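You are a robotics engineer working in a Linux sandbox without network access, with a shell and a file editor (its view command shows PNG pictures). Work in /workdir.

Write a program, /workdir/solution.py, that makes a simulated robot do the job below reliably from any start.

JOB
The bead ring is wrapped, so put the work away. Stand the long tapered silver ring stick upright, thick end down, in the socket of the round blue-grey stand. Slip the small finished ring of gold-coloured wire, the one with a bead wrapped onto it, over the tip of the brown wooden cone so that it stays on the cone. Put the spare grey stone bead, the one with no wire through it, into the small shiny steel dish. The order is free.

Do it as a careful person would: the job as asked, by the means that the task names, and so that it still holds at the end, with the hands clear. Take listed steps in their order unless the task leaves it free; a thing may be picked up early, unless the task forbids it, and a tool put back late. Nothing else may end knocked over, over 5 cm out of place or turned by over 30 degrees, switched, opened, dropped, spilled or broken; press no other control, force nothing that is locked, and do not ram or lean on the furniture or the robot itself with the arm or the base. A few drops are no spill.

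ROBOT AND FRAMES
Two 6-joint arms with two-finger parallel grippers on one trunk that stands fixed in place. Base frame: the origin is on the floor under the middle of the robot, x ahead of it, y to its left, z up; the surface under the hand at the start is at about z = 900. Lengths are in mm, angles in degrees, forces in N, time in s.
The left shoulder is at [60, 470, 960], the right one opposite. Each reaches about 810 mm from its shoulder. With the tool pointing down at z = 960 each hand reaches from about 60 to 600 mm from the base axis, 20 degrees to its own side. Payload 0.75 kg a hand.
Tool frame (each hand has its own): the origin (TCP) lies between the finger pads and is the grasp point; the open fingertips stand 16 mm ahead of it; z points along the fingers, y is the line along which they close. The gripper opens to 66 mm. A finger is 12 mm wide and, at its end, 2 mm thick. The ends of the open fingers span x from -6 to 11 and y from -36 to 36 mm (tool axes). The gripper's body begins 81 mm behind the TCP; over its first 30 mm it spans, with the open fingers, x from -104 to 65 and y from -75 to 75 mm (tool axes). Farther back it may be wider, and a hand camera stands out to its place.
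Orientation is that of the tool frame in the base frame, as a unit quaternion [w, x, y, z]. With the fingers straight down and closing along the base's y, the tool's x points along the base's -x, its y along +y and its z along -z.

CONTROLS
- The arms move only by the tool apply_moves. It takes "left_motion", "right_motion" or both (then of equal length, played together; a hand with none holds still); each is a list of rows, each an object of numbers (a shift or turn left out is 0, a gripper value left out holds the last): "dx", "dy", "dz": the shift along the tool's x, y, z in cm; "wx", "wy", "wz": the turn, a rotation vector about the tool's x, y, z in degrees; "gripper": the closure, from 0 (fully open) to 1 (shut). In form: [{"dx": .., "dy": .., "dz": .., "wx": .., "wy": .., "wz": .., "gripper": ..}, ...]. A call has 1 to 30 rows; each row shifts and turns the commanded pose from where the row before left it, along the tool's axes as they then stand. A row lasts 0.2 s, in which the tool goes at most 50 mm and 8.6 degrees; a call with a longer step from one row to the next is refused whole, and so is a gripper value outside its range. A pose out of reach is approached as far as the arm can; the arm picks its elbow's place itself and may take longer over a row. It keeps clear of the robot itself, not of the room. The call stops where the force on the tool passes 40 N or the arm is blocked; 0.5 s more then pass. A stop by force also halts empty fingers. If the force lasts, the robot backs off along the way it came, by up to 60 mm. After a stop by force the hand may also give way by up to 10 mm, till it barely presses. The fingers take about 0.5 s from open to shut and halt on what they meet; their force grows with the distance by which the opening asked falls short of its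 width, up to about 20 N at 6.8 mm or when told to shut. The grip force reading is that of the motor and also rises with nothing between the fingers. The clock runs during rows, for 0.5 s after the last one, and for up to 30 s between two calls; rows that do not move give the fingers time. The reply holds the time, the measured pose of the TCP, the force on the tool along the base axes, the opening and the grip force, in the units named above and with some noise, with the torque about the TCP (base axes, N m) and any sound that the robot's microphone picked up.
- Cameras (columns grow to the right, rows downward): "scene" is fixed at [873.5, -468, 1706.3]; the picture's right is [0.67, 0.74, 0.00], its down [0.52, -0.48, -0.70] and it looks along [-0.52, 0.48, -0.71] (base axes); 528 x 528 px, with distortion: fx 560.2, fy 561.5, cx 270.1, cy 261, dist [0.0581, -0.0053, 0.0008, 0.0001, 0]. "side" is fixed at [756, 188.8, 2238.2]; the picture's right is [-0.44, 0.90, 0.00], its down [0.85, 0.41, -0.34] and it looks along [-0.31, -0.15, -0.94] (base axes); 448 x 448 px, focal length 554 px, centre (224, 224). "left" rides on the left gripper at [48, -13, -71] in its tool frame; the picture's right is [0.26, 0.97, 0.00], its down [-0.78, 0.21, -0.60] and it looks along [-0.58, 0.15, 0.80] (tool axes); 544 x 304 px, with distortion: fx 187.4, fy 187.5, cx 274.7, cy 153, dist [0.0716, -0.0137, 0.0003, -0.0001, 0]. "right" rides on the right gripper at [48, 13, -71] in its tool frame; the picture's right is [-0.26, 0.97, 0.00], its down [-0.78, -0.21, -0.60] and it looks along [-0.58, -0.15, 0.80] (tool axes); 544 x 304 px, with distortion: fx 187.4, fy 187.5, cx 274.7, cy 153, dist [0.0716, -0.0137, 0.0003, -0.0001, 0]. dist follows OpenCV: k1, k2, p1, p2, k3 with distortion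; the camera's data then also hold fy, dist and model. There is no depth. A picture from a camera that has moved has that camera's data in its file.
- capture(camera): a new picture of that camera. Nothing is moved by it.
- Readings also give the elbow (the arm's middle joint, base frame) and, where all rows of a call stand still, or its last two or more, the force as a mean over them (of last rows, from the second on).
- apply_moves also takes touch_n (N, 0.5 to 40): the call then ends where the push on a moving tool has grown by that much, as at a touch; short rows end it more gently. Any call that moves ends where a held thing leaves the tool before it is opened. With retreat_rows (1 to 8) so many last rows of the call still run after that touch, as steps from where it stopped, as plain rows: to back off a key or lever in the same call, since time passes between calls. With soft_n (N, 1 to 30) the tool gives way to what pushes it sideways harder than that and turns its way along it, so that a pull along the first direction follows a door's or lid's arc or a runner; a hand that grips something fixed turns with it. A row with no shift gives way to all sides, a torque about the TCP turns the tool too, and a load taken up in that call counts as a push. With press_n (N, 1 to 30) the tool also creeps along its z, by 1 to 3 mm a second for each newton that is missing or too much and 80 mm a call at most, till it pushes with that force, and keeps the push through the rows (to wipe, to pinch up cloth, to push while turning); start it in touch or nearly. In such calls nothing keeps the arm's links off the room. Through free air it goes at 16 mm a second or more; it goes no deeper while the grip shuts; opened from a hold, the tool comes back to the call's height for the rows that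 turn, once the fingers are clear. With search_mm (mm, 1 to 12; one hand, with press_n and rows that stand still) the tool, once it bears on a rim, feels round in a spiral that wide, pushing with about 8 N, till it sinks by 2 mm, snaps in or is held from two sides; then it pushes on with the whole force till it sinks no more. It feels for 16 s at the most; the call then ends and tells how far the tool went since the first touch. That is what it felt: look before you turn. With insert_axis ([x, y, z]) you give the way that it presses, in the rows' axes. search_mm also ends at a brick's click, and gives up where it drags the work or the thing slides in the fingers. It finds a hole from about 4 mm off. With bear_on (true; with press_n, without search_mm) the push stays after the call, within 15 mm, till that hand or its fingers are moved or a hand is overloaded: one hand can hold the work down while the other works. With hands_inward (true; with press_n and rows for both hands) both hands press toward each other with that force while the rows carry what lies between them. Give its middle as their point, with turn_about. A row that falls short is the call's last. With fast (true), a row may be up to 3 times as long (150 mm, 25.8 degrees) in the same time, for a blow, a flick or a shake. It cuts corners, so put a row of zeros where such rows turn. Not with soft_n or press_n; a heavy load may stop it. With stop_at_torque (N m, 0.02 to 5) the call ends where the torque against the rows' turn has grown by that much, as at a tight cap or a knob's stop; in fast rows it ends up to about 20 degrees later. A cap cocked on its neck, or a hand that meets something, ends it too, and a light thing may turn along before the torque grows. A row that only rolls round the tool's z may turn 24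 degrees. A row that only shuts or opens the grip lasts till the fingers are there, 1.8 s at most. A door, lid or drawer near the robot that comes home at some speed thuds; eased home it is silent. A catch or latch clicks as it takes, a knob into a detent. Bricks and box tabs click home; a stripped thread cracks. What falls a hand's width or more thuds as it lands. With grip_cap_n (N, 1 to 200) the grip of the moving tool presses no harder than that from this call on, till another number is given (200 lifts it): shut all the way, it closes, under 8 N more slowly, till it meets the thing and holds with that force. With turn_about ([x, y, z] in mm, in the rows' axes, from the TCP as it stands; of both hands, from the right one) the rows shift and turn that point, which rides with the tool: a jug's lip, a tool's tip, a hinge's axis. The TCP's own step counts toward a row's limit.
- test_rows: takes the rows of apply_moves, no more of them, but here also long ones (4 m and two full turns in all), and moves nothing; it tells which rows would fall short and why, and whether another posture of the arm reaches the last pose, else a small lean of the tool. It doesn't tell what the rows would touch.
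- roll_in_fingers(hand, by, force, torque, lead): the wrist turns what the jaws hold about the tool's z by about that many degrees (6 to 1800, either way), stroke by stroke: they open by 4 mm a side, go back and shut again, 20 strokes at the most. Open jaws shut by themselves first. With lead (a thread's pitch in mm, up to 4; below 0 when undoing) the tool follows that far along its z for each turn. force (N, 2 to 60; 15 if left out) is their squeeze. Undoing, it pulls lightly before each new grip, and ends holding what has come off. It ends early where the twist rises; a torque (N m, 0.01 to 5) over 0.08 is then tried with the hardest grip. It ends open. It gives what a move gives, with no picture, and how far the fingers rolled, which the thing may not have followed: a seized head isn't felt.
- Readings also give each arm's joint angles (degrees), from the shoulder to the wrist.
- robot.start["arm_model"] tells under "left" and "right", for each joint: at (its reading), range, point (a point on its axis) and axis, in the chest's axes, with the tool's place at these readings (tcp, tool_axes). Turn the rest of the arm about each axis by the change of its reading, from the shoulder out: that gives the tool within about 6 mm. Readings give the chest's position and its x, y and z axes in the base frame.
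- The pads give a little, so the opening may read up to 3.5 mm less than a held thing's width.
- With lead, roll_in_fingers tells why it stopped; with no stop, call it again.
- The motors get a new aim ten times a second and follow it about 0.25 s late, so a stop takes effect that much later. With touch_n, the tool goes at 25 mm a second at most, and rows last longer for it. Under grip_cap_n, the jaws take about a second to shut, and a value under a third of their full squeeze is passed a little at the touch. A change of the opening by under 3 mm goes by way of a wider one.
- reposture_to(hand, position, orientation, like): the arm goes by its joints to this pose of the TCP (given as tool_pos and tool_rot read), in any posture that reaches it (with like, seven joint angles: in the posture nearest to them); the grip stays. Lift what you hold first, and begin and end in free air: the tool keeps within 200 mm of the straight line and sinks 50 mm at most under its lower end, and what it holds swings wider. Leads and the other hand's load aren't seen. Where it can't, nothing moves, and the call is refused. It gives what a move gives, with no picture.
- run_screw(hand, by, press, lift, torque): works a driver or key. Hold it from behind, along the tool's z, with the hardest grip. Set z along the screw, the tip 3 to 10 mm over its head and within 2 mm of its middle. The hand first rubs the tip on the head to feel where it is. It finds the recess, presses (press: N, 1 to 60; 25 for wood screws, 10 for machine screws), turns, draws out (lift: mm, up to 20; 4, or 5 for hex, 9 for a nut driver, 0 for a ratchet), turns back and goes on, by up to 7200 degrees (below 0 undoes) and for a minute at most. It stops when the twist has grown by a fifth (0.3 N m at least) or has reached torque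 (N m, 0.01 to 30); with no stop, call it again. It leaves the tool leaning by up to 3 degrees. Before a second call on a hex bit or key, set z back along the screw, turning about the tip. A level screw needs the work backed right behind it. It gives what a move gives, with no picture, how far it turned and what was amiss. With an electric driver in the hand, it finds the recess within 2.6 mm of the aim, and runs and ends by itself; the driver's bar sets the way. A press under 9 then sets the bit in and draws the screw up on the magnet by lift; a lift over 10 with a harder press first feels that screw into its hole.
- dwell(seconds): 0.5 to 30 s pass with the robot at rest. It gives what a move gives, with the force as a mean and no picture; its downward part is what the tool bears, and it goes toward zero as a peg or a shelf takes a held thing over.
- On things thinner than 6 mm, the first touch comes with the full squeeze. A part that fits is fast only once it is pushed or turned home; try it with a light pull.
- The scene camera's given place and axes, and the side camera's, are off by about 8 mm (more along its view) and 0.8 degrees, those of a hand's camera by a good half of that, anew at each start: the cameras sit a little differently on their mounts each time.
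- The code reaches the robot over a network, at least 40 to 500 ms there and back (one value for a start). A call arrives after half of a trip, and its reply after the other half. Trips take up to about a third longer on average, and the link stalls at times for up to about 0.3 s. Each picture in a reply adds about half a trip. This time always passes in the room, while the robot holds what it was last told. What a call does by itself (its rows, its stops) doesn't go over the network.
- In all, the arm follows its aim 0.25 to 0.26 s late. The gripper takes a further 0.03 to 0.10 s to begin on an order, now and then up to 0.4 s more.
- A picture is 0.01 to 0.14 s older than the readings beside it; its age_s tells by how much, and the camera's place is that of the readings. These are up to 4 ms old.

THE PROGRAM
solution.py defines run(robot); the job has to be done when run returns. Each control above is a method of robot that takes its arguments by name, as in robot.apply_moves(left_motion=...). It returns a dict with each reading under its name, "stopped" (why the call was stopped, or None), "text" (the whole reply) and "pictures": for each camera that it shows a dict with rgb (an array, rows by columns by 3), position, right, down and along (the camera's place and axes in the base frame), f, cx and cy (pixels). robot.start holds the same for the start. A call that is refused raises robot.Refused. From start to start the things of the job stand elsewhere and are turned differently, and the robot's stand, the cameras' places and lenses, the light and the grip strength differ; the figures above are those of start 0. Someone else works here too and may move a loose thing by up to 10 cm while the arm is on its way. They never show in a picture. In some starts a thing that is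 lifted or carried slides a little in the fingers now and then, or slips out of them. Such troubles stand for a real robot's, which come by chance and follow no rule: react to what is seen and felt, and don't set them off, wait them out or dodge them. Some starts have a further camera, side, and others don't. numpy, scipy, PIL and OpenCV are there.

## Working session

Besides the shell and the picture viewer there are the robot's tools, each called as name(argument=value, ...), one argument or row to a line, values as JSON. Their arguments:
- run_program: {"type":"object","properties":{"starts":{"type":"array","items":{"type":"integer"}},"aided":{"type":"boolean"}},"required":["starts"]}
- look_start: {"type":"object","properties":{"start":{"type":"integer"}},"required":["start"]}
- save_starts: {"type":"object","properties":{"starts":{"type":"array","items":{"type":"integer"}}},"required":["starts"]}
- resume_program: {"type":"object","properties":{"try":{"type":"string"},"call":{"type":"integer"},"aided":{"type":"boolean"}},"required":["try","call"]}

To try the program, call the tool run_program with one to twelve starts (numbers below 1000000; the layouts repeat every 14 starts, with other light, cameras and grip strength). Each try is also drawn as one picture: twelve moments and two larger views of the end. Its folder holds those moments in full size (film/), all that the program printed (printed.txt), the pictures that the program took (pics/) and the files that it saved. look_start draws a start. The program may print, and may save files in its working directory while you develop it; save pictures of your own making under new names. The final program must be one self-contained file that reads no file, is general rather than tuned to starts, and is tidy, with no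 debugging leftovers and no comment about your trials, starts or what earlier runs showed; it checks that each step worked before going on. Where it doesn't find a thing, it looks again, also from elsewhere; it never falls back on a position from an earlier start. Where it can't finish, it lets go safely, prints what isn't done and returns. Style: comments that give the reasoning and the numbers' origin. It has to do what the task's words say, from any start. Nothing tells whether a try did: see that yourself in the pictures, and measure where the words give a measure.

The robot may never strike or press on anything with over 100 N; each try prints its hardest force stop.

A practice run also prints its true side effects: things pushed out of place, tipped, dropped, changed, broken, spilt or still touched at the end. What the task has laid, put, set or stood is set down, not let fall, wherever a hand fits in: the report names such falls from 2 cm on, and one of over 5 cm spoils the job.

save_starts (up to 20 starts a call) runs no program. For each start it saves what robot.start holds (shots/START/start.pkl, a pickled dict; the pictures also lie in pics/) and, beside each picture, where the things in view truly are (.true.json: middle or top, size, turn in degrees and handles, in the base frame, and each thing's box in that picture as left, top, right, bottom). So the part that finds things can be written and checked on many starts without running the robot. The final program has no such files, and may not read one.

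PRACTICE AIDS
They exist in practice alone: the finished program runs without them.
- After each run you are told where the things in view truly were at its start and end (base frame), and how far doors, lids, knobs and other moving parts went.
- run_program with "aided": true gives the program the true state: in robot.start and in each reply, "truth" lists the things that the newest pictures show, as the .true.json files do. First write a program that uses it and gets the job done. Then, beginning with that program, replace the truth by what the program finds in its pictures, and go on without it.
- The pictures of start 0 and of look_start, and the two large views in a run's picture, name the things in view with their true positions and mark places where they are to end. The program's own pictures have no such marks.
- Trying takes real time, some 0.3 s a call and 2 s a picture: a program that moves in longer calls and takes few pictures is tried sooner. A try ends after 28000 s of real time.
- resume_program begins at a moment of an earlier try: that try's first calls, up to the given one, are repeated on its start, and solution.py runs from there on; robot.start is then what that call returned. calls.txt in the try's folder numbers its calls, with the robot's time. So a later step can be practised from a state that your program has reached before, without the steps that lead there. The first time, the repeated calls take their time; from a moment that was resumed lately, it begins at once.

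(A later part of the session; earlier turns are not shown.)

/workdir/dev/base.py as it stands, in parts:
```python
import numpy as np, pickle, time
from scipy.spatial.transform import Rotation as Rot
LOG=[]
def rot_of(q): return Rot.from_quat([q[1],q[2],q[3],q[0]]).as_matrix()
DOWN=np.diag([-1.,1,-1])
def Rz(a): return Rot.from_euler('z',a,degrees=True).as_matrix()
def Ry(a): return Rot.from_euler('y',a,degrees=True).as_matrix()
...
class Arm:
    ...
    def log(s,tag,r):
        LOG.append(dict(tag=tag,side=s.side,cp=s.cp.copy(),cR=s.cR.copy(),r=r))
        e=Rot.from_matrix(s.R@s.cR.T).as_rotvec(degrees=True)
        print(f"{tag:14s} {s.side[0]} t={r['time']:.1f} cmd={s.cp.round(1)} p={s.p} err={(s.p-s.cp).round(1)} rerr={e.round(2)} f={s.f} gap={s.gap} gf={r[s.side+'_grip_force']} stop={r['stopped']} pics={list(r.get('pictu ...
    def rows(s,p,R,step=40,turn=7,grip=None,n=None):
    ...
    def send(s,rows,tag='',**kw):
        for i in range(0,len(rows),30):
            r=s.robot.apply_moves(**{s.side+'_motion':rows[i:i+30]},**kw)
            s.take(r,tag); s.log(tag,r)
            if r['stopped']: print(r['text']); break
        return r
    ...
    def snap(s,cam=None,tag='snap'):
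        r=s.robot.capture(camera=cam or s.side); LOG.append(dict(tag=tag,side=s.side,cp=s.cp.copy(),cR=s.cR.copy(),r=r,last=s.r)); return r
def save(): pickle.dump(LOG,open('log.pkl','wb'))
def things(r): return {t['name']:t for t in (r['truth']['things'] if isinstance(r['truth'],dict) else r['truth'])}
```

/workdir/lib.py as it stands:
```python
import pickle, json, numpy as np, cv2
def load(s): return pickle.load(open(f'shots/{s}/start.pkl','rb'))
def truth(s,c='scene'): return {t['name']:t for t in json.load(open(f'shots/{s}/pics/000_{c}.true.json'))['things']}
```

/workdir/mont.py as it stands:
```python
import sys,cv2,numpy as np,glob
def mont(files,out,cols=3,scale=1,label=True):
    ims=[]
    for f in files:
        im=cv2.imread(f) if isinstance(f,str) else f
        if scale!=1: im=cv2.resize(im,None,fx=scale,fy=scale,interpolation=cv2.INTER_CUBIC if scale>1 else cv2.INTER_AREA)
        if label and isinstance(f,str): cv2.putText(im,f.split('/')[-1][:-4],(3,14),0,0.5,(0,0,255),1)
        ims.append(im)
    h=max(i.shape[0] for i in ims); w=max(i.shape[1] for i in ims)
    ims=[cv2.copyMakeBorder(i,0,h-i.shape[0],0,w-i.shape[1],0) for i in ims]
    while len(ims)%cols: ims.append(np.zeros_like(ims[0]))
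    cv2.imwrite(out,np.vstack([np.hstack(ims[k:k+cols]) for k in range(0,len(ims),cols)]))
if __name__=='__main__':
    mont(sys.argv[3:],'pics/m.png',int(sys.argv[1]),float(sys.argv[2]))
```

View /workdir/pics/m.png

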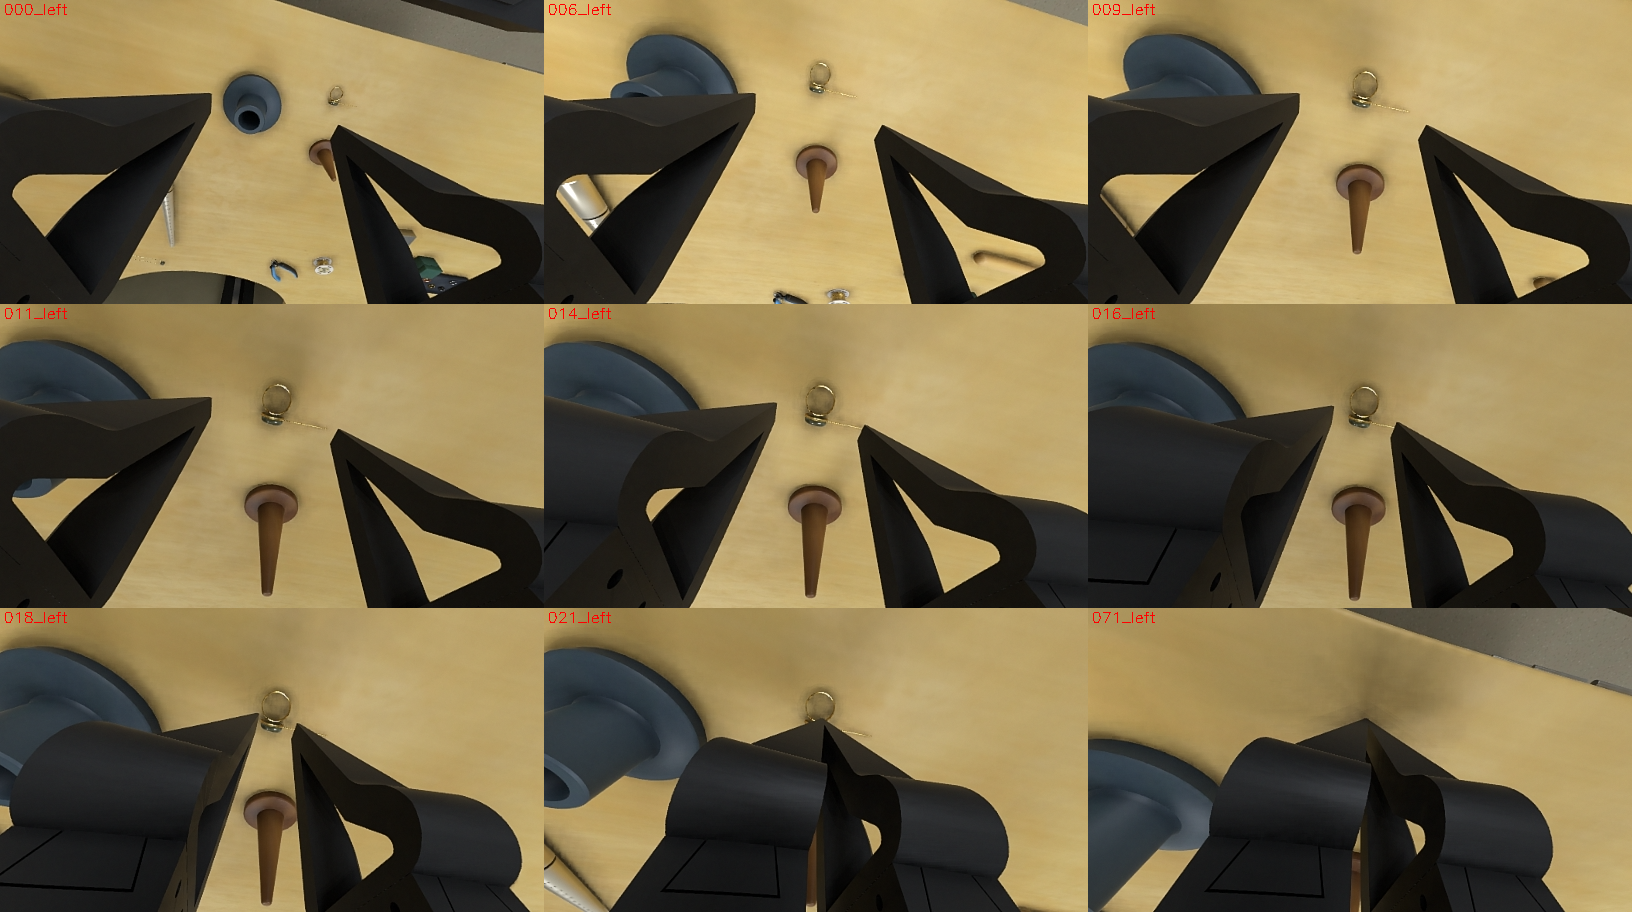

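```bash
cd /workdir; python3 - <<'E'
import cv2,numpy as np
from mont import mont
a=cv2.imread('runs/003_start0/pics/011_left.png')
b=cv2.imread('runs/003_start0/pics/018_left.png')
z=lambda im,x0,y0,w,h,s: cv2.resize(im[y0:y0+h,x0:x0+w],None,fx=s,fy=s,interpolation=cv2.INTER_CUBIC)
mont([z(a,190,70,160,90,5),z(b,235,70,80,80,6),z(a,220,170,100,130,5),z(cv2.imread('shots/4/pics/000_right.png'),375,0,120,100,6)],'pics/m.png',2)
E
python3 - <<'E'
from lib import *
from scipy.spatial.transform import Rotation as Rot
for s in range(20):
    d=load(s)
    for c in ('left','right'):
        q=d[c+'_tool_rot']; R=Rot.from_quat([*q[1:],q[0]]).as_matrix(); p=d['pictures'][c]
        print(s,c,(R.T@(p['position']-d[c+'_tool_pos'])).round(1),(R.T@p['along']).round(3),(R.T@p['right']).round(3),p['f'],p['cx'],p['cy'],p['dist'],p['rgb'].shape)
E
```

```text
0 left [ 48.5 -12.5 -71.5] [-0.578  0.153  0.802] [ 0.253  0.967 -0.002] 187.4 274.7 153.0 [ 0.0716 -0.0137  0.0003 -0.0001  0.    ] (304, 544, 3)
0 right [ 48.5  12.8 -70.8] [-0.576 -0.151  0.803] [-0.258  0.966 -0.003] 187.4 274.7 153.0 [ 0.0716 -0.0137  0.0003 -0.0001  0.    ] (304, 544, 3)
1 left [ 47.7 -13.1 -71.4] [-0.577  0.154  0.802] [ 0.256  0.967 -0.   ] 187.4 274.7 153.0 [ 0.0716 -0.0137  0.0003 -0.0001  0.    ] (304, 544, 3)
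1 right [ 47.3  12.5 -70.9] [-0.578 -0.154  0.801] [-0.256  0.967  0.001] 187.4 274.7 153.0 [ 0.0716 -0.0137  0.0003 -0.0001  0.    ] (304, 544, 3)
2 left [ 48.3 -12.7 -71.1] [-0.577  0.153  0.802] [ 0.255  0.967 -0.001] 187.4 274.7 153.0 [ 0.0716 -0.0137  0.0003 -0.0001  0.    ] (304, 544, 3)
2 right [ 48.2  12.1 -71.1] [-0.575 -0.153  0.804] [-0.256  0.967  0.   ] 187.4 274.7 153.0 [ 0.0716 -0.0137  0.0003 -0.0001  0.    ] (304, 544, 3)
3 left [ 47.9 -12.6 -71.3] [-0.574  0.153  0.804] [0.258 0.966 0.   ] 187.4 274.7 153.0 [ 0.0716 -0.0137  0.0003 -0.0001  0.    ] (304, 544, 3)
3 right [ 47.3  13.  -70.9] [-0.575 -0.153  0.804] [-0.256  0.967  0.001] 187.4 274.7 153.0 [ 0.0716 -0.0137  0.0003 -0.0001  0.    ] (304, 544, 3)
4 left [ 47.9 -12.5 -71.3] [-0.578  0.153  0.802] [ 0.255  0.967 -0.   ] 187.4 274.7 153.0 [ 0.0716 -0.0137  0.0003 -0.0001  0.    ] (304, 544, 3)
4 right [ 48.3  13.3 -71.1] [-0.578 -0.152  0.802] [-0.257  0.966 -0.002] 187.4 274.7 153.0 [ 0.0716 -0.0137  0.0003 -0.0001  0.    ] (304, 544, 3)
5 left [ 47.9 -12.7 -71.2] [-0.575  0.155  0.803] [ 0.257  0.966 -0.003] 187.4 274.7 153.0 [ 0.0716 -0.0137  0.0003 -0.0001  0.    ] (304, 544, 3)
5 right [ 48.5  13.1 -71. ] [-0.576 -0.152  0.803] [-0.255  0.967 -0.   ] 187.4 274.7 153.0 [ 0.0716 -0.0137  0.0003 -0.0001  0.    ] (304, 544, 3)
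6 left [ 48.1 -12.8 -71.4] [-0.578  0.153  0.802] [0.256 0.967 0.   ] 187.4 274.7 153.0 [ 0.0716 -0.0137  0.0003 -0.0001  0.    ] (304, 544, 3)
6 right [ 47.6  12.4 -70.8] [-0.578 -0.154  0.802] [-0.256  0.967  0.001] 187.4 274.7 153.0 [ 0.0716 -0.0137  0.0003 -0.0001  0.    ] (304, 544, 3)
7 left [ 50.  -13.3 -69.9] [-0.578  0.151  0.802] [0.256 0.967 0.002] 187.4 274.7 153.0 [ 0.0716 -0.0137  0.0003 -0.0001  0.    ] (304, 544, 3)
7 right [ 47.2  12.3 -71.1] [-0.577 -0.154  0.802] [-0.257  0.967  0.002] 187.4 274.7 153.0 [ 0.0716 -0.0137  0.0003 -0.0001  0.    ] (304, 544, 3)
8 left [ 47.8 -12.6 -71.6] [-0.578  0.149  0.802] [0.254 0.967 0.003] 187.4 274.7 153.0 [ 0.0716 -0.0137  0.0003 -0.0001  0.    ] (304, 544, 3)
8 right [ 47.2  12.7 -70.9] [-0.578 -0.156  0.801] [-0.257  0.966  0.003] 187.4 274.7 153.0 [ 0.0716 -0.0137  0.0003 -0.0001  0.    ] (304, 544, 3)
9 left [ 48.4 -12.9 -71.5] [-0.576  0.151  0.804] [0.254 0.967 0.   ] 187.4 274.7 153.0 [ 0.0716 -0.0137  0.0003 -0.0001  0.    ] (304, 544, 3)
9 right [ 48.7  12.4 -71. ] [-0.575 -0.155  0.803] [-0.258  0.966  0.002] 187.4 274.7 153.0 [ 0.0716 -0.0137  0.0003 -0.0001  0.    ] (304, 544, 3)
10 left [ 47.7 -12.7 -71.6] [-0.577  0.153  0.803] [0.257 0.966 0.001] 187.4 274.7 153.0 [ 0.0716 -0.0137  0.0003 -0.0001  0.    ] (304, 544, 3)
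10 right [ 47.9  11.8 -70.8] [-0.578 -0.154  0.802] [-0.255  0.967  0.002] 187.4 274.7 153.0 [ 0.0716 -0.0137  0.0003 -0.0001  0.    ] (304, 544, 3)
11 left [ 47.7 -12.3 -71.6] [-0.577  0.153  0.802] [0.257 0.966 0.   ] 187.4 274.7 153.0 [ 0.0716 -0.0137  0.0003 -0.0001  0.    ] (304, 544, 3)
11 right [ 47.6  13.1 -70.7] [-0.577 -0.152  0.803] [-0.256  0.967 -0.   ] 187.4 274.7 153.0 [ 0.0716 -0.0137  0.0003 -0.0001  0.    ] (304, 544, 3)
12 left [ 47.9 -12.5 -71.4] [-0.578  0.152  0.802] [ 0.255  0.967 -0.   ] 187.4 274.7 153.0 [ 0.0716 -0.0137  0.0003 -0.0001  0.    ] (304, 544, 3)
12 right [ 47.5  13.7 -71.1] [-0.577 -0.153  0.802] [-0.256  0.967  0.   ] 187.4 274.7 153.0 [ 0.0716 -0.0137  0.0003 -0.0001  0.    ] (304, 544, 3)
13 left [ 48.  -12.8 -71.3] [-0.578  0.153  0.802] [ 0.256  0.967 -0.   ] 187.4 274.7 153.0 [ 0.0716 -0.0137  0.0003 -0.0001  0.    ] (304, 544, 3)
13 right [ 47.2  13.  -70.8] [-0.577 -0.152  0.802] [-0.256  0.967 -0.001] 187.4 274.7 153.0 [ 0.0716 -0.0137  0.0003 -0.0001  0.    ] (304, 544, 3)
14 left [ 48.4 -12.9 -71.4] [-0.578  0.153  0.802] [ 0.255  0.967 -0.001] 187.4 274.7 153.0 [ 0.0716 -0.0137  0.0003 -0.0001  0.    ] (304, 544, 3)
14 right [ 49.9  12.5 -69.8] [-0.577 -0.154  0.802] [-0.257  0.966  0.   ] 187.4 274.7 153.0 [ 0.0716 -0.0137  0.0003 -0.0001  0.    ] (304, 544, 3)
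15 left [ 48.  -12.6 -71.3] [-0.577  0.154  0.802] [ 0.257  0.966 -0.   ] 187.4 274.7 153.0 [ 0.0716 -0.0137  0.0003 -0.0001  0.    ] (304, 544, 3)
15 right [ 47.8  13.5 -70.6] [-0.577 -0.151  0.803] [-0.254  0.967 -0.001] 187.4 274.7 153.0 [ 0.0716 -0.0137  0.0003 -0.0001  0.    ] (304, 544, 3)
16 left [ 48.5 -13.  -71.3] [-0.578  0.153  0.802] [ 0.256  0.967 -0.001] 187.4 274.7 153.0 [ 0.0716 -0.0137  0.0003 -0.0001  0.    ] (304, 544, 3)
16 right [ 49.1  12.3 -70.7] [-0.577 -0.153  0.802] [-0.256  0.967  0.   ] 187.4 274.7 153.0 [ 0.0716 -0.0137  0.0003 -0.0001  0.    ] (304, 544, 3)
17 left [ 48.3 -12.7 -71.6] [-0.576  0.154  0.803] [ 0.256  0.967 -0.002] 187.4 274.7 153.0 [ 0.0716 -0.0137  0.0003 -0.0001  0.    ] (304, 544, 3)
17 right [ 48.8  12.9 -70.6] [-0.577 -0.151  0.803] [-0.256  0.967 -0.002] 187.4 274.7 153.0 [ 0.0716 -0.0137  0.0003 -0.0001  0.    ] (304, 544, 3)
18 left [ 47.9 -12.6 -71.5] [-0.577  0.154  0.802] [ 0.256  0.967 -0.002] 187.4 274.7 153.0 [ 0.0716 -0.0137  0.0003 -0.0001  0.    ] (304, 544, 3)
18 right [ 46.9  13.2 -70.8] [-0.577 -0.153  0.802] [-0.256  0.967 -0.001] 187.4 274.7 153.0 [ 0.0716 -0.0137  0.0003 -0.0001  0.    ] (304, 544, 3)
19 left [ 47.6 -13.  -70.9] [-0.576  0.155  0.803] [ 0.258  0.966 -0.002] 187.4 274.7 153.0 [ 0.0716 -0.0137  0.0003 -0.0001  0.    ] (304, 544, 3)
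19 right [ 47.5  12.6 -70.7] [-0.578 -0.152  0.802] [-0.255  0.967 -0.   ] 187.4 274.7 153.0 [ 0.0716 -0.0137  0.0003 -0.0001  0.    ] (304, 544, 3)
```

View /workdir/pics/m.png

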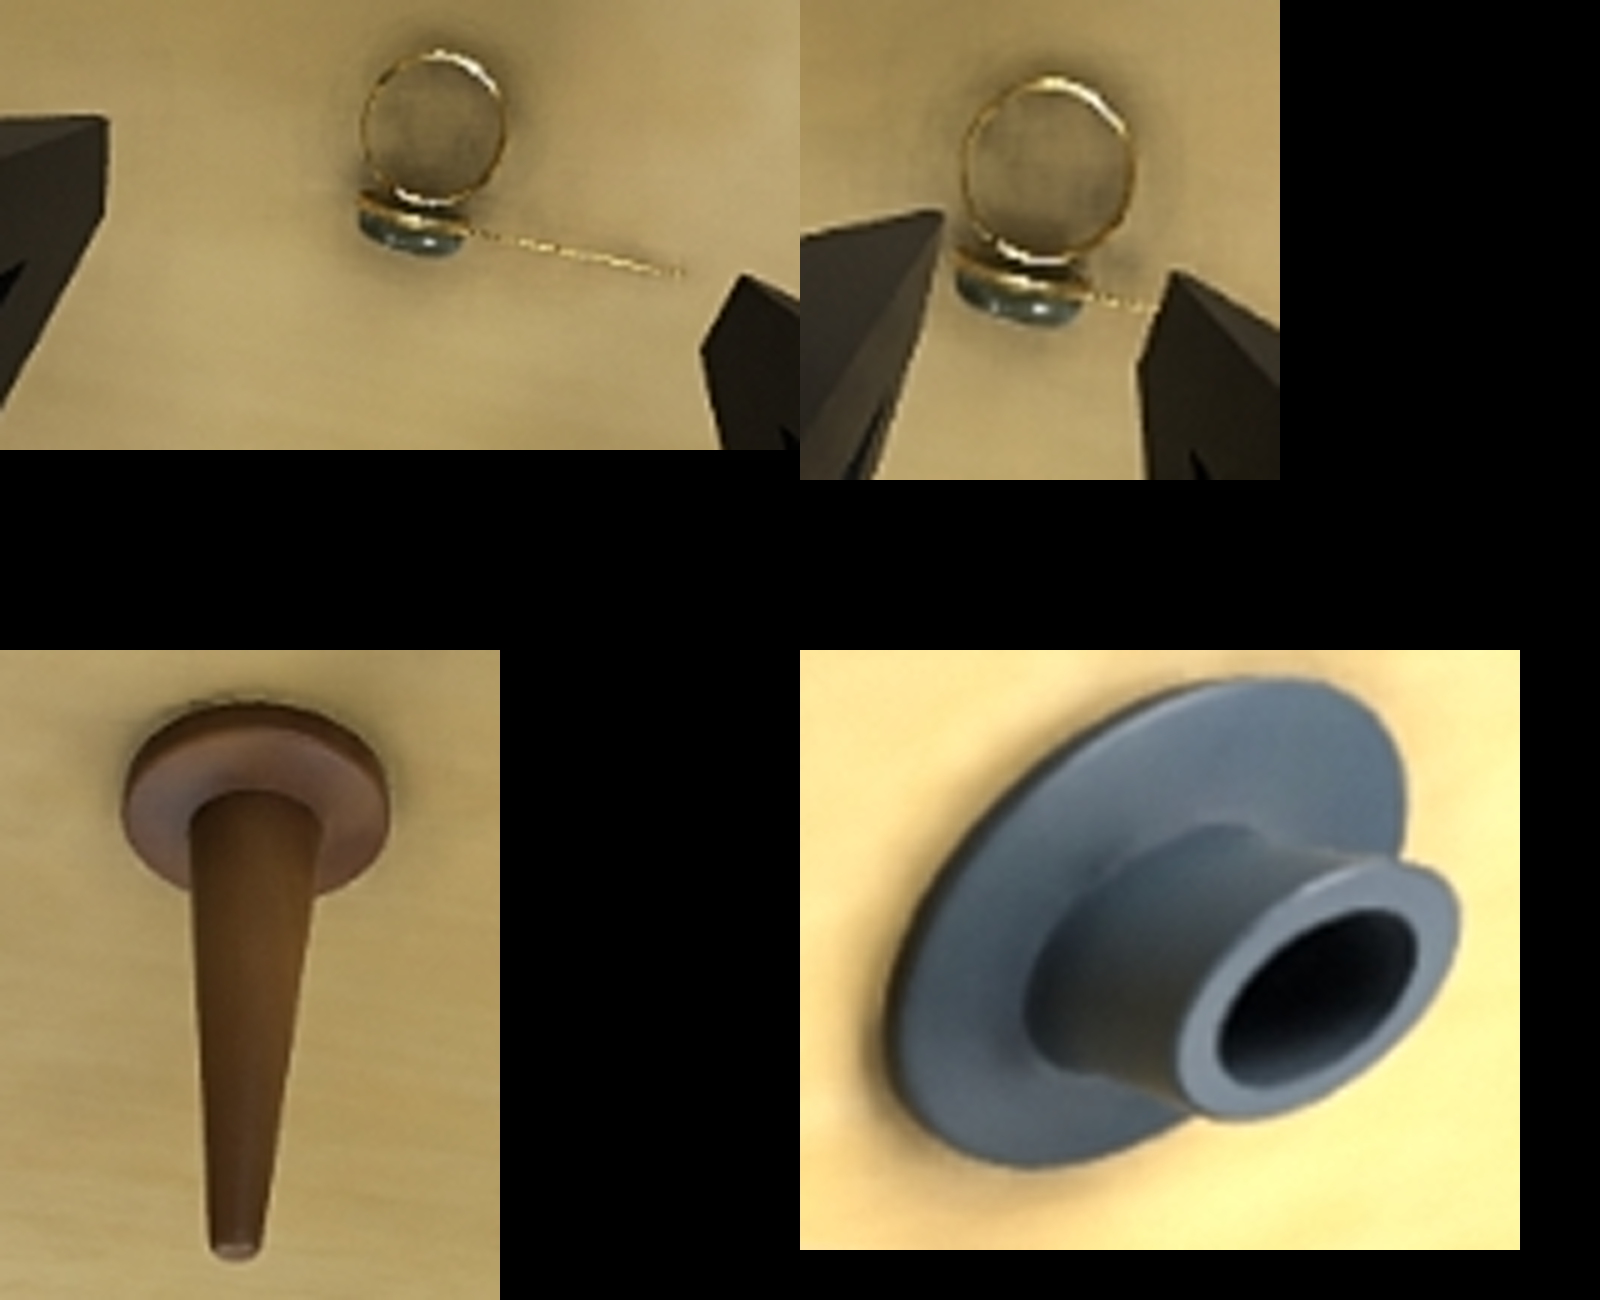

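```bash
cd /workdir; cat > dev/kin.py <<'E'
class Chain:
    def __init__(s,start,side):
        m=start['arm_model'][side]; k=[i for i,(a,b) in enumerate(m['range']) if b>a]; s.k=k
        s.q0=np.radians(np.array(m['at'])[k]); s.lim=np.radians(np.array(m['range'])[k])
        c=np.array([0,0,960.])
        s.pt=np.array(m['point'])[k]+c; s.ax=np.array(m['axis'])[k]; s.ax/=np.linalg.norm(s.ax,axis=1)[:,None]
        s.p0=np.array(m['tcp'])+c; s.R0=Rot.from_matrix(np.array(m['tool_axes']).T).as_matrix()
    def fk(s,q):
        R=np.eye(3); t=np.zeros(3); P=[];A=[]
        for pt,ax,d in zip(s.pt,s.ax,q-s.q0):
            P.append(R@pt+t); A.append(R@ax)
            r=cv2.Rodrigues(ax*d)[0]; t=t+R@(pt-r@pt); R=R@r
        return R@s.p0+t,R@s.R0,np.array(P),np.array(A)
    def ik(s,p,R,q):
        q=q.copy()
        for i in range(40):
            p1,R1,P,A=s.fk(q)
            e=np.r_[p-p1,200*cv2.Rodrigues(R@R1.T)[0].ravel()]
            if np.abs(e).max()<1e-3: break
            J=np.vstack([np.cross(A,p1-P).T,200*A.T])
            d=np.linalg.solve(J.T@J+1*np.eye(6),J.T@e); q+=d*min(1,0.4/np.abs(d).max())
        return q,np.linalg.norm(e)
E
sed -i 's/^import numpy as np, pickle, time/import numpy as np, pickle, time, cv2/' dev/base.py
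cat > an1.py <<'E'
exec(open('dev/base.py').read()); exec(open('dev/kin.py').read())
from lib import *
np.set_printoptions(suppress=True,linewidth=200)
st=load(0); C=Chain(st,'left')
for e in pickle.load(open('runs/003_start0/log.pkl','rb')):
    r=e['r']
    if 'left_tool_pos' not in r:
        l=e['last']; R=rot_of(l['left_tool_rot']); p=r['pictures']['left']
        print('   cam',(R.T@(p['position']-l['left_tool_pos'])).round(1),(R.T@p['along']).round(3)); continue
    q=np.radians(np.array(r['left_joint angles'])[C.k])
    p,R,_,_=C.fk(q)
    qc,_=C.ik(e['cp'],e['cR'],q); qm,_=C.ik(np.array(r['left_tool_pos']),rot_of(r['left_tool_rot']),q)
    print(e['tag'],(p-r['left_tool_pos']).round(1),np.degrees(qm).round(2),np.degrees(qm-qc).round(2),r['left_force'])
E
python3 an1.py
```

```text
zero [-0.2  0.2  0.1] [ 49.3    1.44  77.58   0.08 101.66  49.27] [0. 0. 0. 0. 0. 0.] [0.3, 1.2, -0.3]
zero [-0.2  0.2  0.1] [ 49.3    1.44  77.58   0.08 101.66  49.27] [0. 0. 0. 0. 0. 0.] [0.4, 0.3, -0.8]
zero [-0.1  0.2  0.1] [ 49.36   1.37  77.66  -0.   101.57  49.31] [ 0.06 -0.07  0.08 -0.09 -0.09  0.04] [0.7, 0.7, -0.4]
go [-0.3  0.1  0.1] [ 33.07  -8.26 106.98   0.01  82.15  33.01] [-0.26  0.98 -0.3  -0.01  0.15 -0.26] [12.4, -7.9, 4.7]
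   cam [ 48.3 -11.9 -70.8] [-0.579  0.15   0.801]
zero [0.5 0.  0.2] [ 32.99  -8.47 107.31   0.05  81.86  32.82] [-0.33  0.77  0.03  0.02 -0.13 -0.45] [10.4, -9.2, 2.6]
go [0.2 0.1 0.4] [ 32.95  -7.97 114.54   0.07  72.48  32.76] [-0.38 -0.85 -0.3   0.05  0.17 -0.51] [1.6, -1.3, 6.9]
   cam [ 48.3 -12.4 -70.4] [-0.578  0.153  0.802]
go [-0.1  0.4  0.1] [ 32.97  -6.21 117.72   0.07  67.54  32.78] [-0.36 -0.77 -0.38  0.05  0.17 -0.49] [2.1, -1.4, 7.2]
   cam [ 48.8 -12.3 -70.8] [-0.578  0.153  0.802]
go [ 0.2  0.6 -0.1] [ 32.99  -6.22 117.99   0.14  67.37  32.77] [-0.34 -0.77 -0.11  0.12 -0.   -0.49] [2.0, -0.5, 6.1]
   cam [ 47.9 -12.4 -71.2] [-0.578  0.154  0.802]
go [ 0.1  0.1 -0. ] [ 32.99  -6.1  118.09   0.17  67.41  32.87] [-0.34 -0.65 -0.02  0.15  0.04 -0.4 ] [-2.0, 2.1, 2.4]
   cam [ 48.2 -12.7 -71.2] [-0.579  0.153  0.801]
go [-0.   0.4 -0. ] [ 33.01  -6.06 118.15   0.17  67.31  32.78] [-0.31 -0.62  0.05  0.15 -0.06 -0.49] [3.7, -0.9, 5.1]
   cam [ 48.2 -12.8 -71.2] [-0.579  0.153  0.801]
go [0.4 0.3 0.5] [ 33.04  -6.03 118.22   0.17  67.21  32.8 ] [-0.29 -0.59  0.12  0.15 -0.16 -0.46] [2.9, -0.1, 5.3]
   cam [ 48.1 -12.7 -71.2] [-0.579  0.154  0.801]
x+1 [ 0.1 -0.1  0.3] [ 33.12  -6.   118.25   0.07  67.22  32.93] [-0.1  -0.71  0.31  0.04 -0.17 -0.23] [-2.9, 2.4, 1.9]
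x+1 [ 0.1 -0.1 -0.2] [ 33.12  -6.   118.25   0.07  67.22  32.93] [-0.   -0.86  0.48  0.04 -0.19 -0.13] [-5.3, 3.2, 0.7]
x+1 [-0.1 -0.1 -0.2] [ 33.04  -5.84 118.3    0.13  67.1   32.82] [ 0.02 -0.85  0.7   0.11 -0.32 -0.14] [-9.5, 4.9, -1.5]
x+1 [0.1 0.5 0.1] [ 33.03  -5.65 118.28   0.2   67.03  32.78] [ 0.11 -0.81  0.85  0.18 -0.41 -0.08] [-11.3, 5.9, -4.0]
x+1 [0.2 0.1 0. ] [ 32.93  -5.56 118.18   0.1   67.1   32.72] [ 0.11 -0.88  0.92  0.07 -0.36 -0.04] [-12.1, 7.1, -3.7]
x+1 [-0.2 -0.1  0.2] [ 32.89  -5.25 117.89   0.17  67.17  32.65] [ 0.16 -0.71  0.8   0.14 -0.31 -0.01] [-12.1, 6.3, -4.4]
x-1 [-0.1 -0.2 -0.1] [ 32.89  -5.27 117.85   0.17  67.23  32.65] [ 0.06 -0.58  0.59  0.14 -0.23 -0.11] [-7.5, 4.9, -3.1]
x-1 [-0.5  0.1 -0.3] [ 32.89  -5.26 117.8    0.17  67.28  32.66] [-0.03 -0.42  0.37  0.14 -0.17 -0.2 ] [-6.0, 4.3, -3.7]
x-1 [-0.3 -0.2 -0. ] [ 32.86  -5.23 117.72   0.17  67.32  32.63] [-0.16 -0.24  0.12  0.14 -0.1  -0.33] [-5.4, 3.4, -2.7]
x-1 [-0.3 -0.1 -0.1] [ 32.88  -5.23 117.7    0.17  67.34  32.64] [-0.25 -0.09 -0.07  0.14 -0.07 -0.42] [-0.4, 1.2, 0.9]
x-1 [-0.4  0.  -0. ] [ 33.08  -5.2  117.69   0.17  67.32  32.85] [-0.14  0.09 -0.25  0.14 -0.07 -0.31] [4.5, -1.2, 1.7]
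x-1 [-0.1  0.   0.1] [ 33.11  -5.23 117.75   0.17  67.3   32.88] [-0.21  0.21 -0.35  0.14 -0.07 -0.38] [5.7, -3.1, 0.1]
x-1 [ 0.  -0.1 -0. ] [ 33.13  -5.23 117.83   0.13  67.38  32.92] [-0.3   0.36 -0.44  0.1   0.02 -0.45] [9.5, -6.1, 1.4]
x-1 [ 0.1  0.3 -0.2] [ 33.26  -5.29 118.06   0.2   67.3   33.01] [-0.28  0.45 -0.38  0.17 -0.04 -0.46] [10.3, -5.9, 1.9]
y+1 [ 0.   0.5 -0. ] [ 33.3   -5.3  118.2    0.16  67.33  33.07] [-0.08  0.54 -0.35  0.14  0.   -0.25] [11.2, -5.7, 1.7]
y+1 [ 0.  -0.1  0.2] [ 33.37  -5.3  118.24   0.06  67.35  33.18] [ 0.15  0.64 -0.42  0.03  0.03  0.03] [9.7, -7.2, 2.7]
y+1 [-0.2  0.3 -0.2] [ 33.17  -5.32 118.39   0.12  67.32  32.96] [ 0.11  0.72 -0.38  0.1   0.01 -0.04] [10.7, -7.8, 1.2]
y+1 [ 0.   0.4 -0.3] [ 33.09  -5.33 118.57   0.15  67.41  32.86] [ 0.18  0.8  -0.31  0.13  0.11  0.02] [11.9, -8.7, 1.3]
y+1 [-0.2 -0.2 -0.1] [ 32.88  -5.34 118.62   0.15  67.37  32.65] [ 0.14  0.9  -0.37  0.13  0.07 -0.03] [12.2, -7.9, 1.4]
y+1 [-0.4  0.1  0. ] [ 32.7   -5.36 118.66   0.15  67.34  32.47] [ 0.11  0.97 -0.43  0.13  0.06 -0.05] [11.9, -9.4, 1.4]
z+1 [-0.  -0.2 -0.1] [ 32.6   -5.45 118.74   0.15  67.35  32.37] [ 0.01  0.96 -0.23  0.12 -0.13 -0.15] [10.7, -7.9, -1.0]
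z+1 [ 0.2 -0.3  0.2] [ 32.6   -5.62 118.76   0.15  67.5   32.38] [ 0.02  0.87 -0.08  0.12 -0.18 -0.15] [8.8, -6.5, -2.6]
z+1 [-0.2 -0.1 -0.4] [ 32.62  -5.62 118.74   0.11  67.68  32.41] [ 0.03  0.94  0.02  0.09 -0.2  -0.12] [7.8, -4.7, -3.5]
z+1 [-0.4  0.2  0.1] [ 32.61  -5.71 118.72   0.18  67.89  32.37] [ 0.02  0.92  0.13  0.15 -0.19 -0.15] [6.3, -3.8, -5.1]
z+1 [-0.   0.   0.4] [ 32.61  -5.77 118.74   0.18  67.92  32.38] [ 0.03  0.94  0.28  0.15 -0.35 -0.15] [4.8, -2.3, -5.7]
z+1 [-0.3 -0.3  0.1] [ 32.51  -5.81 118.73   0.2   68.23  32.27] [-0.07  0.97  0.39  0.18 -0.24 -0.26] [1.3, -0.2, -8.7]
go [-0.5  0.  -0.5] [ 37.7  -10.23 123.62   0.11  67.3   37.6 ] [-0.21  1.2  -0.79  0.08  0.25 -0.24] [11.6, -7.8, 2.3]
z-3 [-0.   0.4  0. ] [ 37.99 -10.4  124.4    0.14  66.53  37.77] [ 0.09  0.79 -0.39  0.11  0.11 -0.07] [11.0, -8.1, 2.1]
z-3 [-0.1  0.3 -0.4] [ 37.96 -10.4  124.82   0.16  65.96  37.72] [ 0.05  0.54 -0.35  0.13  0.16 -0.12] [9.4, -8.0, 3.3]
z-3 [0.2 0.2 0.1] [ 37.95 -10.46 125.09   0.21  65.42  37.7 ] [ 0.04  0.22 -0.45  0.18  0.25 -0.14] [6.7, -5.0, 3.1]
z-3 [0.3 0.3 0.2] [ 37.95 -10.47 125.52   0.25  64.68  37.68] [ 0.05 -0.06 -0.39  0.22  0.14 -0.16] [6.0, -4.1, 4.8]
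z-3 [-0.   0.2 -0.1] [ 37.89 -10.5  125.87   0.27  64.2   37.6 ] [-0.02 -0.36 -0.4   0.25  0.29 -0.24] [5.2, -3.7, 5.6]
z-3 [0.1 0.1 0.3] [ 37.97 -10.4  126.15   0.14  63.48  37.74] [ 0.06 -0.54 -0.47  0.11  0.2  -0.1 ] [1.5, -0.4, 5.9]
z-3 [-0.2 -0.4  0.3] [ 37.94 -10.25 126.51   0.16  62.81  37.7 ] [ 0.04 -0.66 -0.47  0.14  0.17 -0.14] [0.7, -0.5, 7.7]
z-3 [-0.4 -0.1 -0.1] [ 37.96 -10.18 127.06   0.17  62.19  37.72] [ 0.05 -0.89 -0.27  0.14  0.19 -0.12] [1.3, -1.1, 7.6]
z-3 [-0.4  0.  -0.4] [ 37.97  -9.86 127.48   0.17  61.45  37.73] [ 0.07 -0.86 -0.18  0.14  0.08 -0.11] [0.9, -1.0, 8.3]
z-3 [-0.2 -0.1 -0.2] [ 37.99  -9.42 127.57   0.17  60.92  37.74] [ 0.08 -0.73 -0.43  0.14  0.2  -0.1 ] [2.1, -1.1, 7.8]
z-3 [ 0.  -0.2  0.1] [ 37.99  -9.27 128.08   0.17  60.25  37.74] [ 0.09 -0.89 -0.25  0.14  0.17 -0.1 ] [2.0, -0.2, 7.4]
z-3 [-0.3  0.  -0.4] [ 37.99  -8.82 128.23   0.17  59.66  37.73] [ 0.08 -0.76 -0.42  0.14  0.22 -0.11] [1.7, -0.6, 8.6]
z-3 [ 0.  -0.1  0.7] [ 37.94  -8.49 128.54   0.17  59.02  37.69] [ 0.04 -0.76 -0.43  0.14  0.22 -0.15] [3.0, -2.1, 13.3]
z-3 [0.  0.5 0.4] [ 37.98  -8.52 128.6    0.09  58.9   37.77] [ 0.07 -1.12 -0.69  0.06  0.76 -0.07] [-0.3, 0.1, 21.2]
   cam [ 48.2 -12.7 -71.7] [-0.578  0.153  0.802]
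go [ 0.6 -0.3  0. ] [ 33.09  -8.8  108.01   0.33  81.72  32.87] [-0.24  0.44  0.73  0.31 -0.27 -0.4 ] [-4.3, 1.7, -7.9]
```

```bash
cd /workdir; cat > dev/arm2.py <<'E'
class Arm2(Arm):
    def __init__(s,robot,side):
        super().__init__(robot,side); s.C=Chain(robot.start,side)
        s.lead=np.radians([[.2,.85,.4,.1,.22,.1],[-.2,-.85,-.8,-.1,-.3,-.1]])  # for +, - moves
    def q(s):
        q=np.radians(np.array(s.r[s.side+'_joint angles'])[s.C.k]); return s.C.ik(s.p,s.R,q)[0]
    def fine(s,p,R=None,tag='fine',step=30,grip=None,relax=True,**kw):
        R=s.tR if R is None else R; s.tR=R; p=np.array(p,float); s.tp=p
        q0=s.q(); rv=Rot.from_matrix(s.R.T@R).as_rotvec(); d=p-s.p
        n=max(1,int(np.ceil(max(np.linalg.norm(d)/step,np.degrees(np.linalg.norm(rv))/6))))
        qs=[q0]
        for i in range(1,n+1):
            q,e=s.C.ik(s.p+d*i/n,s.R@Rot.from_rotvec(rv*i/n).as_matrix(),qs[-1]); qs.append(q)
            if e>1: print('IK miss',e)
        mid=s.lead.mean(0); rows=[]
        def off(dq): return np.where(np.abs(dq)<np.radians(0.04),mid,np.where(dq>0,s.lead[0],s.lead[1]))
        seq=[q0+off(qs[1]-q0)]+[qs[i]+off(qs[i]-qs[i-1]) for i in range(1,n+1)]
        seq+=[seq[-1]]*2
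        if relax: seq.append(qs[-1]+mid)
        for q in seq:
            a,b,_,_=s.C.fk(q); rows+=s.rows(a,b,step=49,turn=8.5,grip=grip)
        s.quiet=True; r=s.send(rows,tag,**kw)
        res=s.q()-qs[-1]; dq=qs[-1]-qs[-2]
        print(f"{tag:10s} {s.side[0]} t={r['time']:.1f} to={p.round(1)} err={(s.p-p).round(1)} dq={np.degrees(dq).round(1)} res={np.degrees(res).round(2)} f={s.f} gap={s.gap} gf={r[s.side+'_grip_force']} {r['stopped'] or ''}")
        return r
    def log(s,tag,r):
        if getattr(s,'quiet',False): LOG.append(dict(tag=tag,side=s.side,cp=s.cp.copy(),cR=s.cR.copy(),r=r))
        else: super().log(tag,r)
np.set_printoptions(suppress=True,linewidth=200)
E
cat > dev/e2.py <<'E'
def run(robot):
    try: go(robot)
    finally: save()
def go(robot):
    T=things(robot.start)
    st=np.array(T['ring stick stand']['centre']); st[2]=900
    A={s:Arm2(robot,s) for s in ('left','right')}
    park={'left':[300,470,1150],'right':[300,-470,1150]}
    for s in A: A[s].fine(park[s],DOWN)
    rng=np.random.default_rng(1)
    for s,sg in (('left',1),('right',-1)):
        a=A[s]
        az=np.degrees(np.arctan2(st[1]-470*sg,st[0]-60))
        for yaw,tilt,back,h in [(0,0,20,150),(0,0,20,100),(az,0,20,100),(az,0,20,100),(az-50,0,20,100),(az+50,0,20,100),(az,30,60,100),(az,60,110,100),(az,80,120,60),(az-30,45,100,100),(az+30,45,100,100),(az,-20,0,120),(0,0,20,200)]:
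            R=Rz(yaw)@Ry(-tilt)@DOWN
            p=st+Rz(yaw)@[-back,0,h]
            a.fine(p,R); a.snap()
        for i in range(10):
            a.fine(a.tp+rng.normal(0,2,3),tag='small')
        a.snap()
        a.fine(park[s],DOWN)
E
cat dev/base.py dev/kin.py dev/arm2.py dev/e2.py > solution.py
```

```text
(no output)
```

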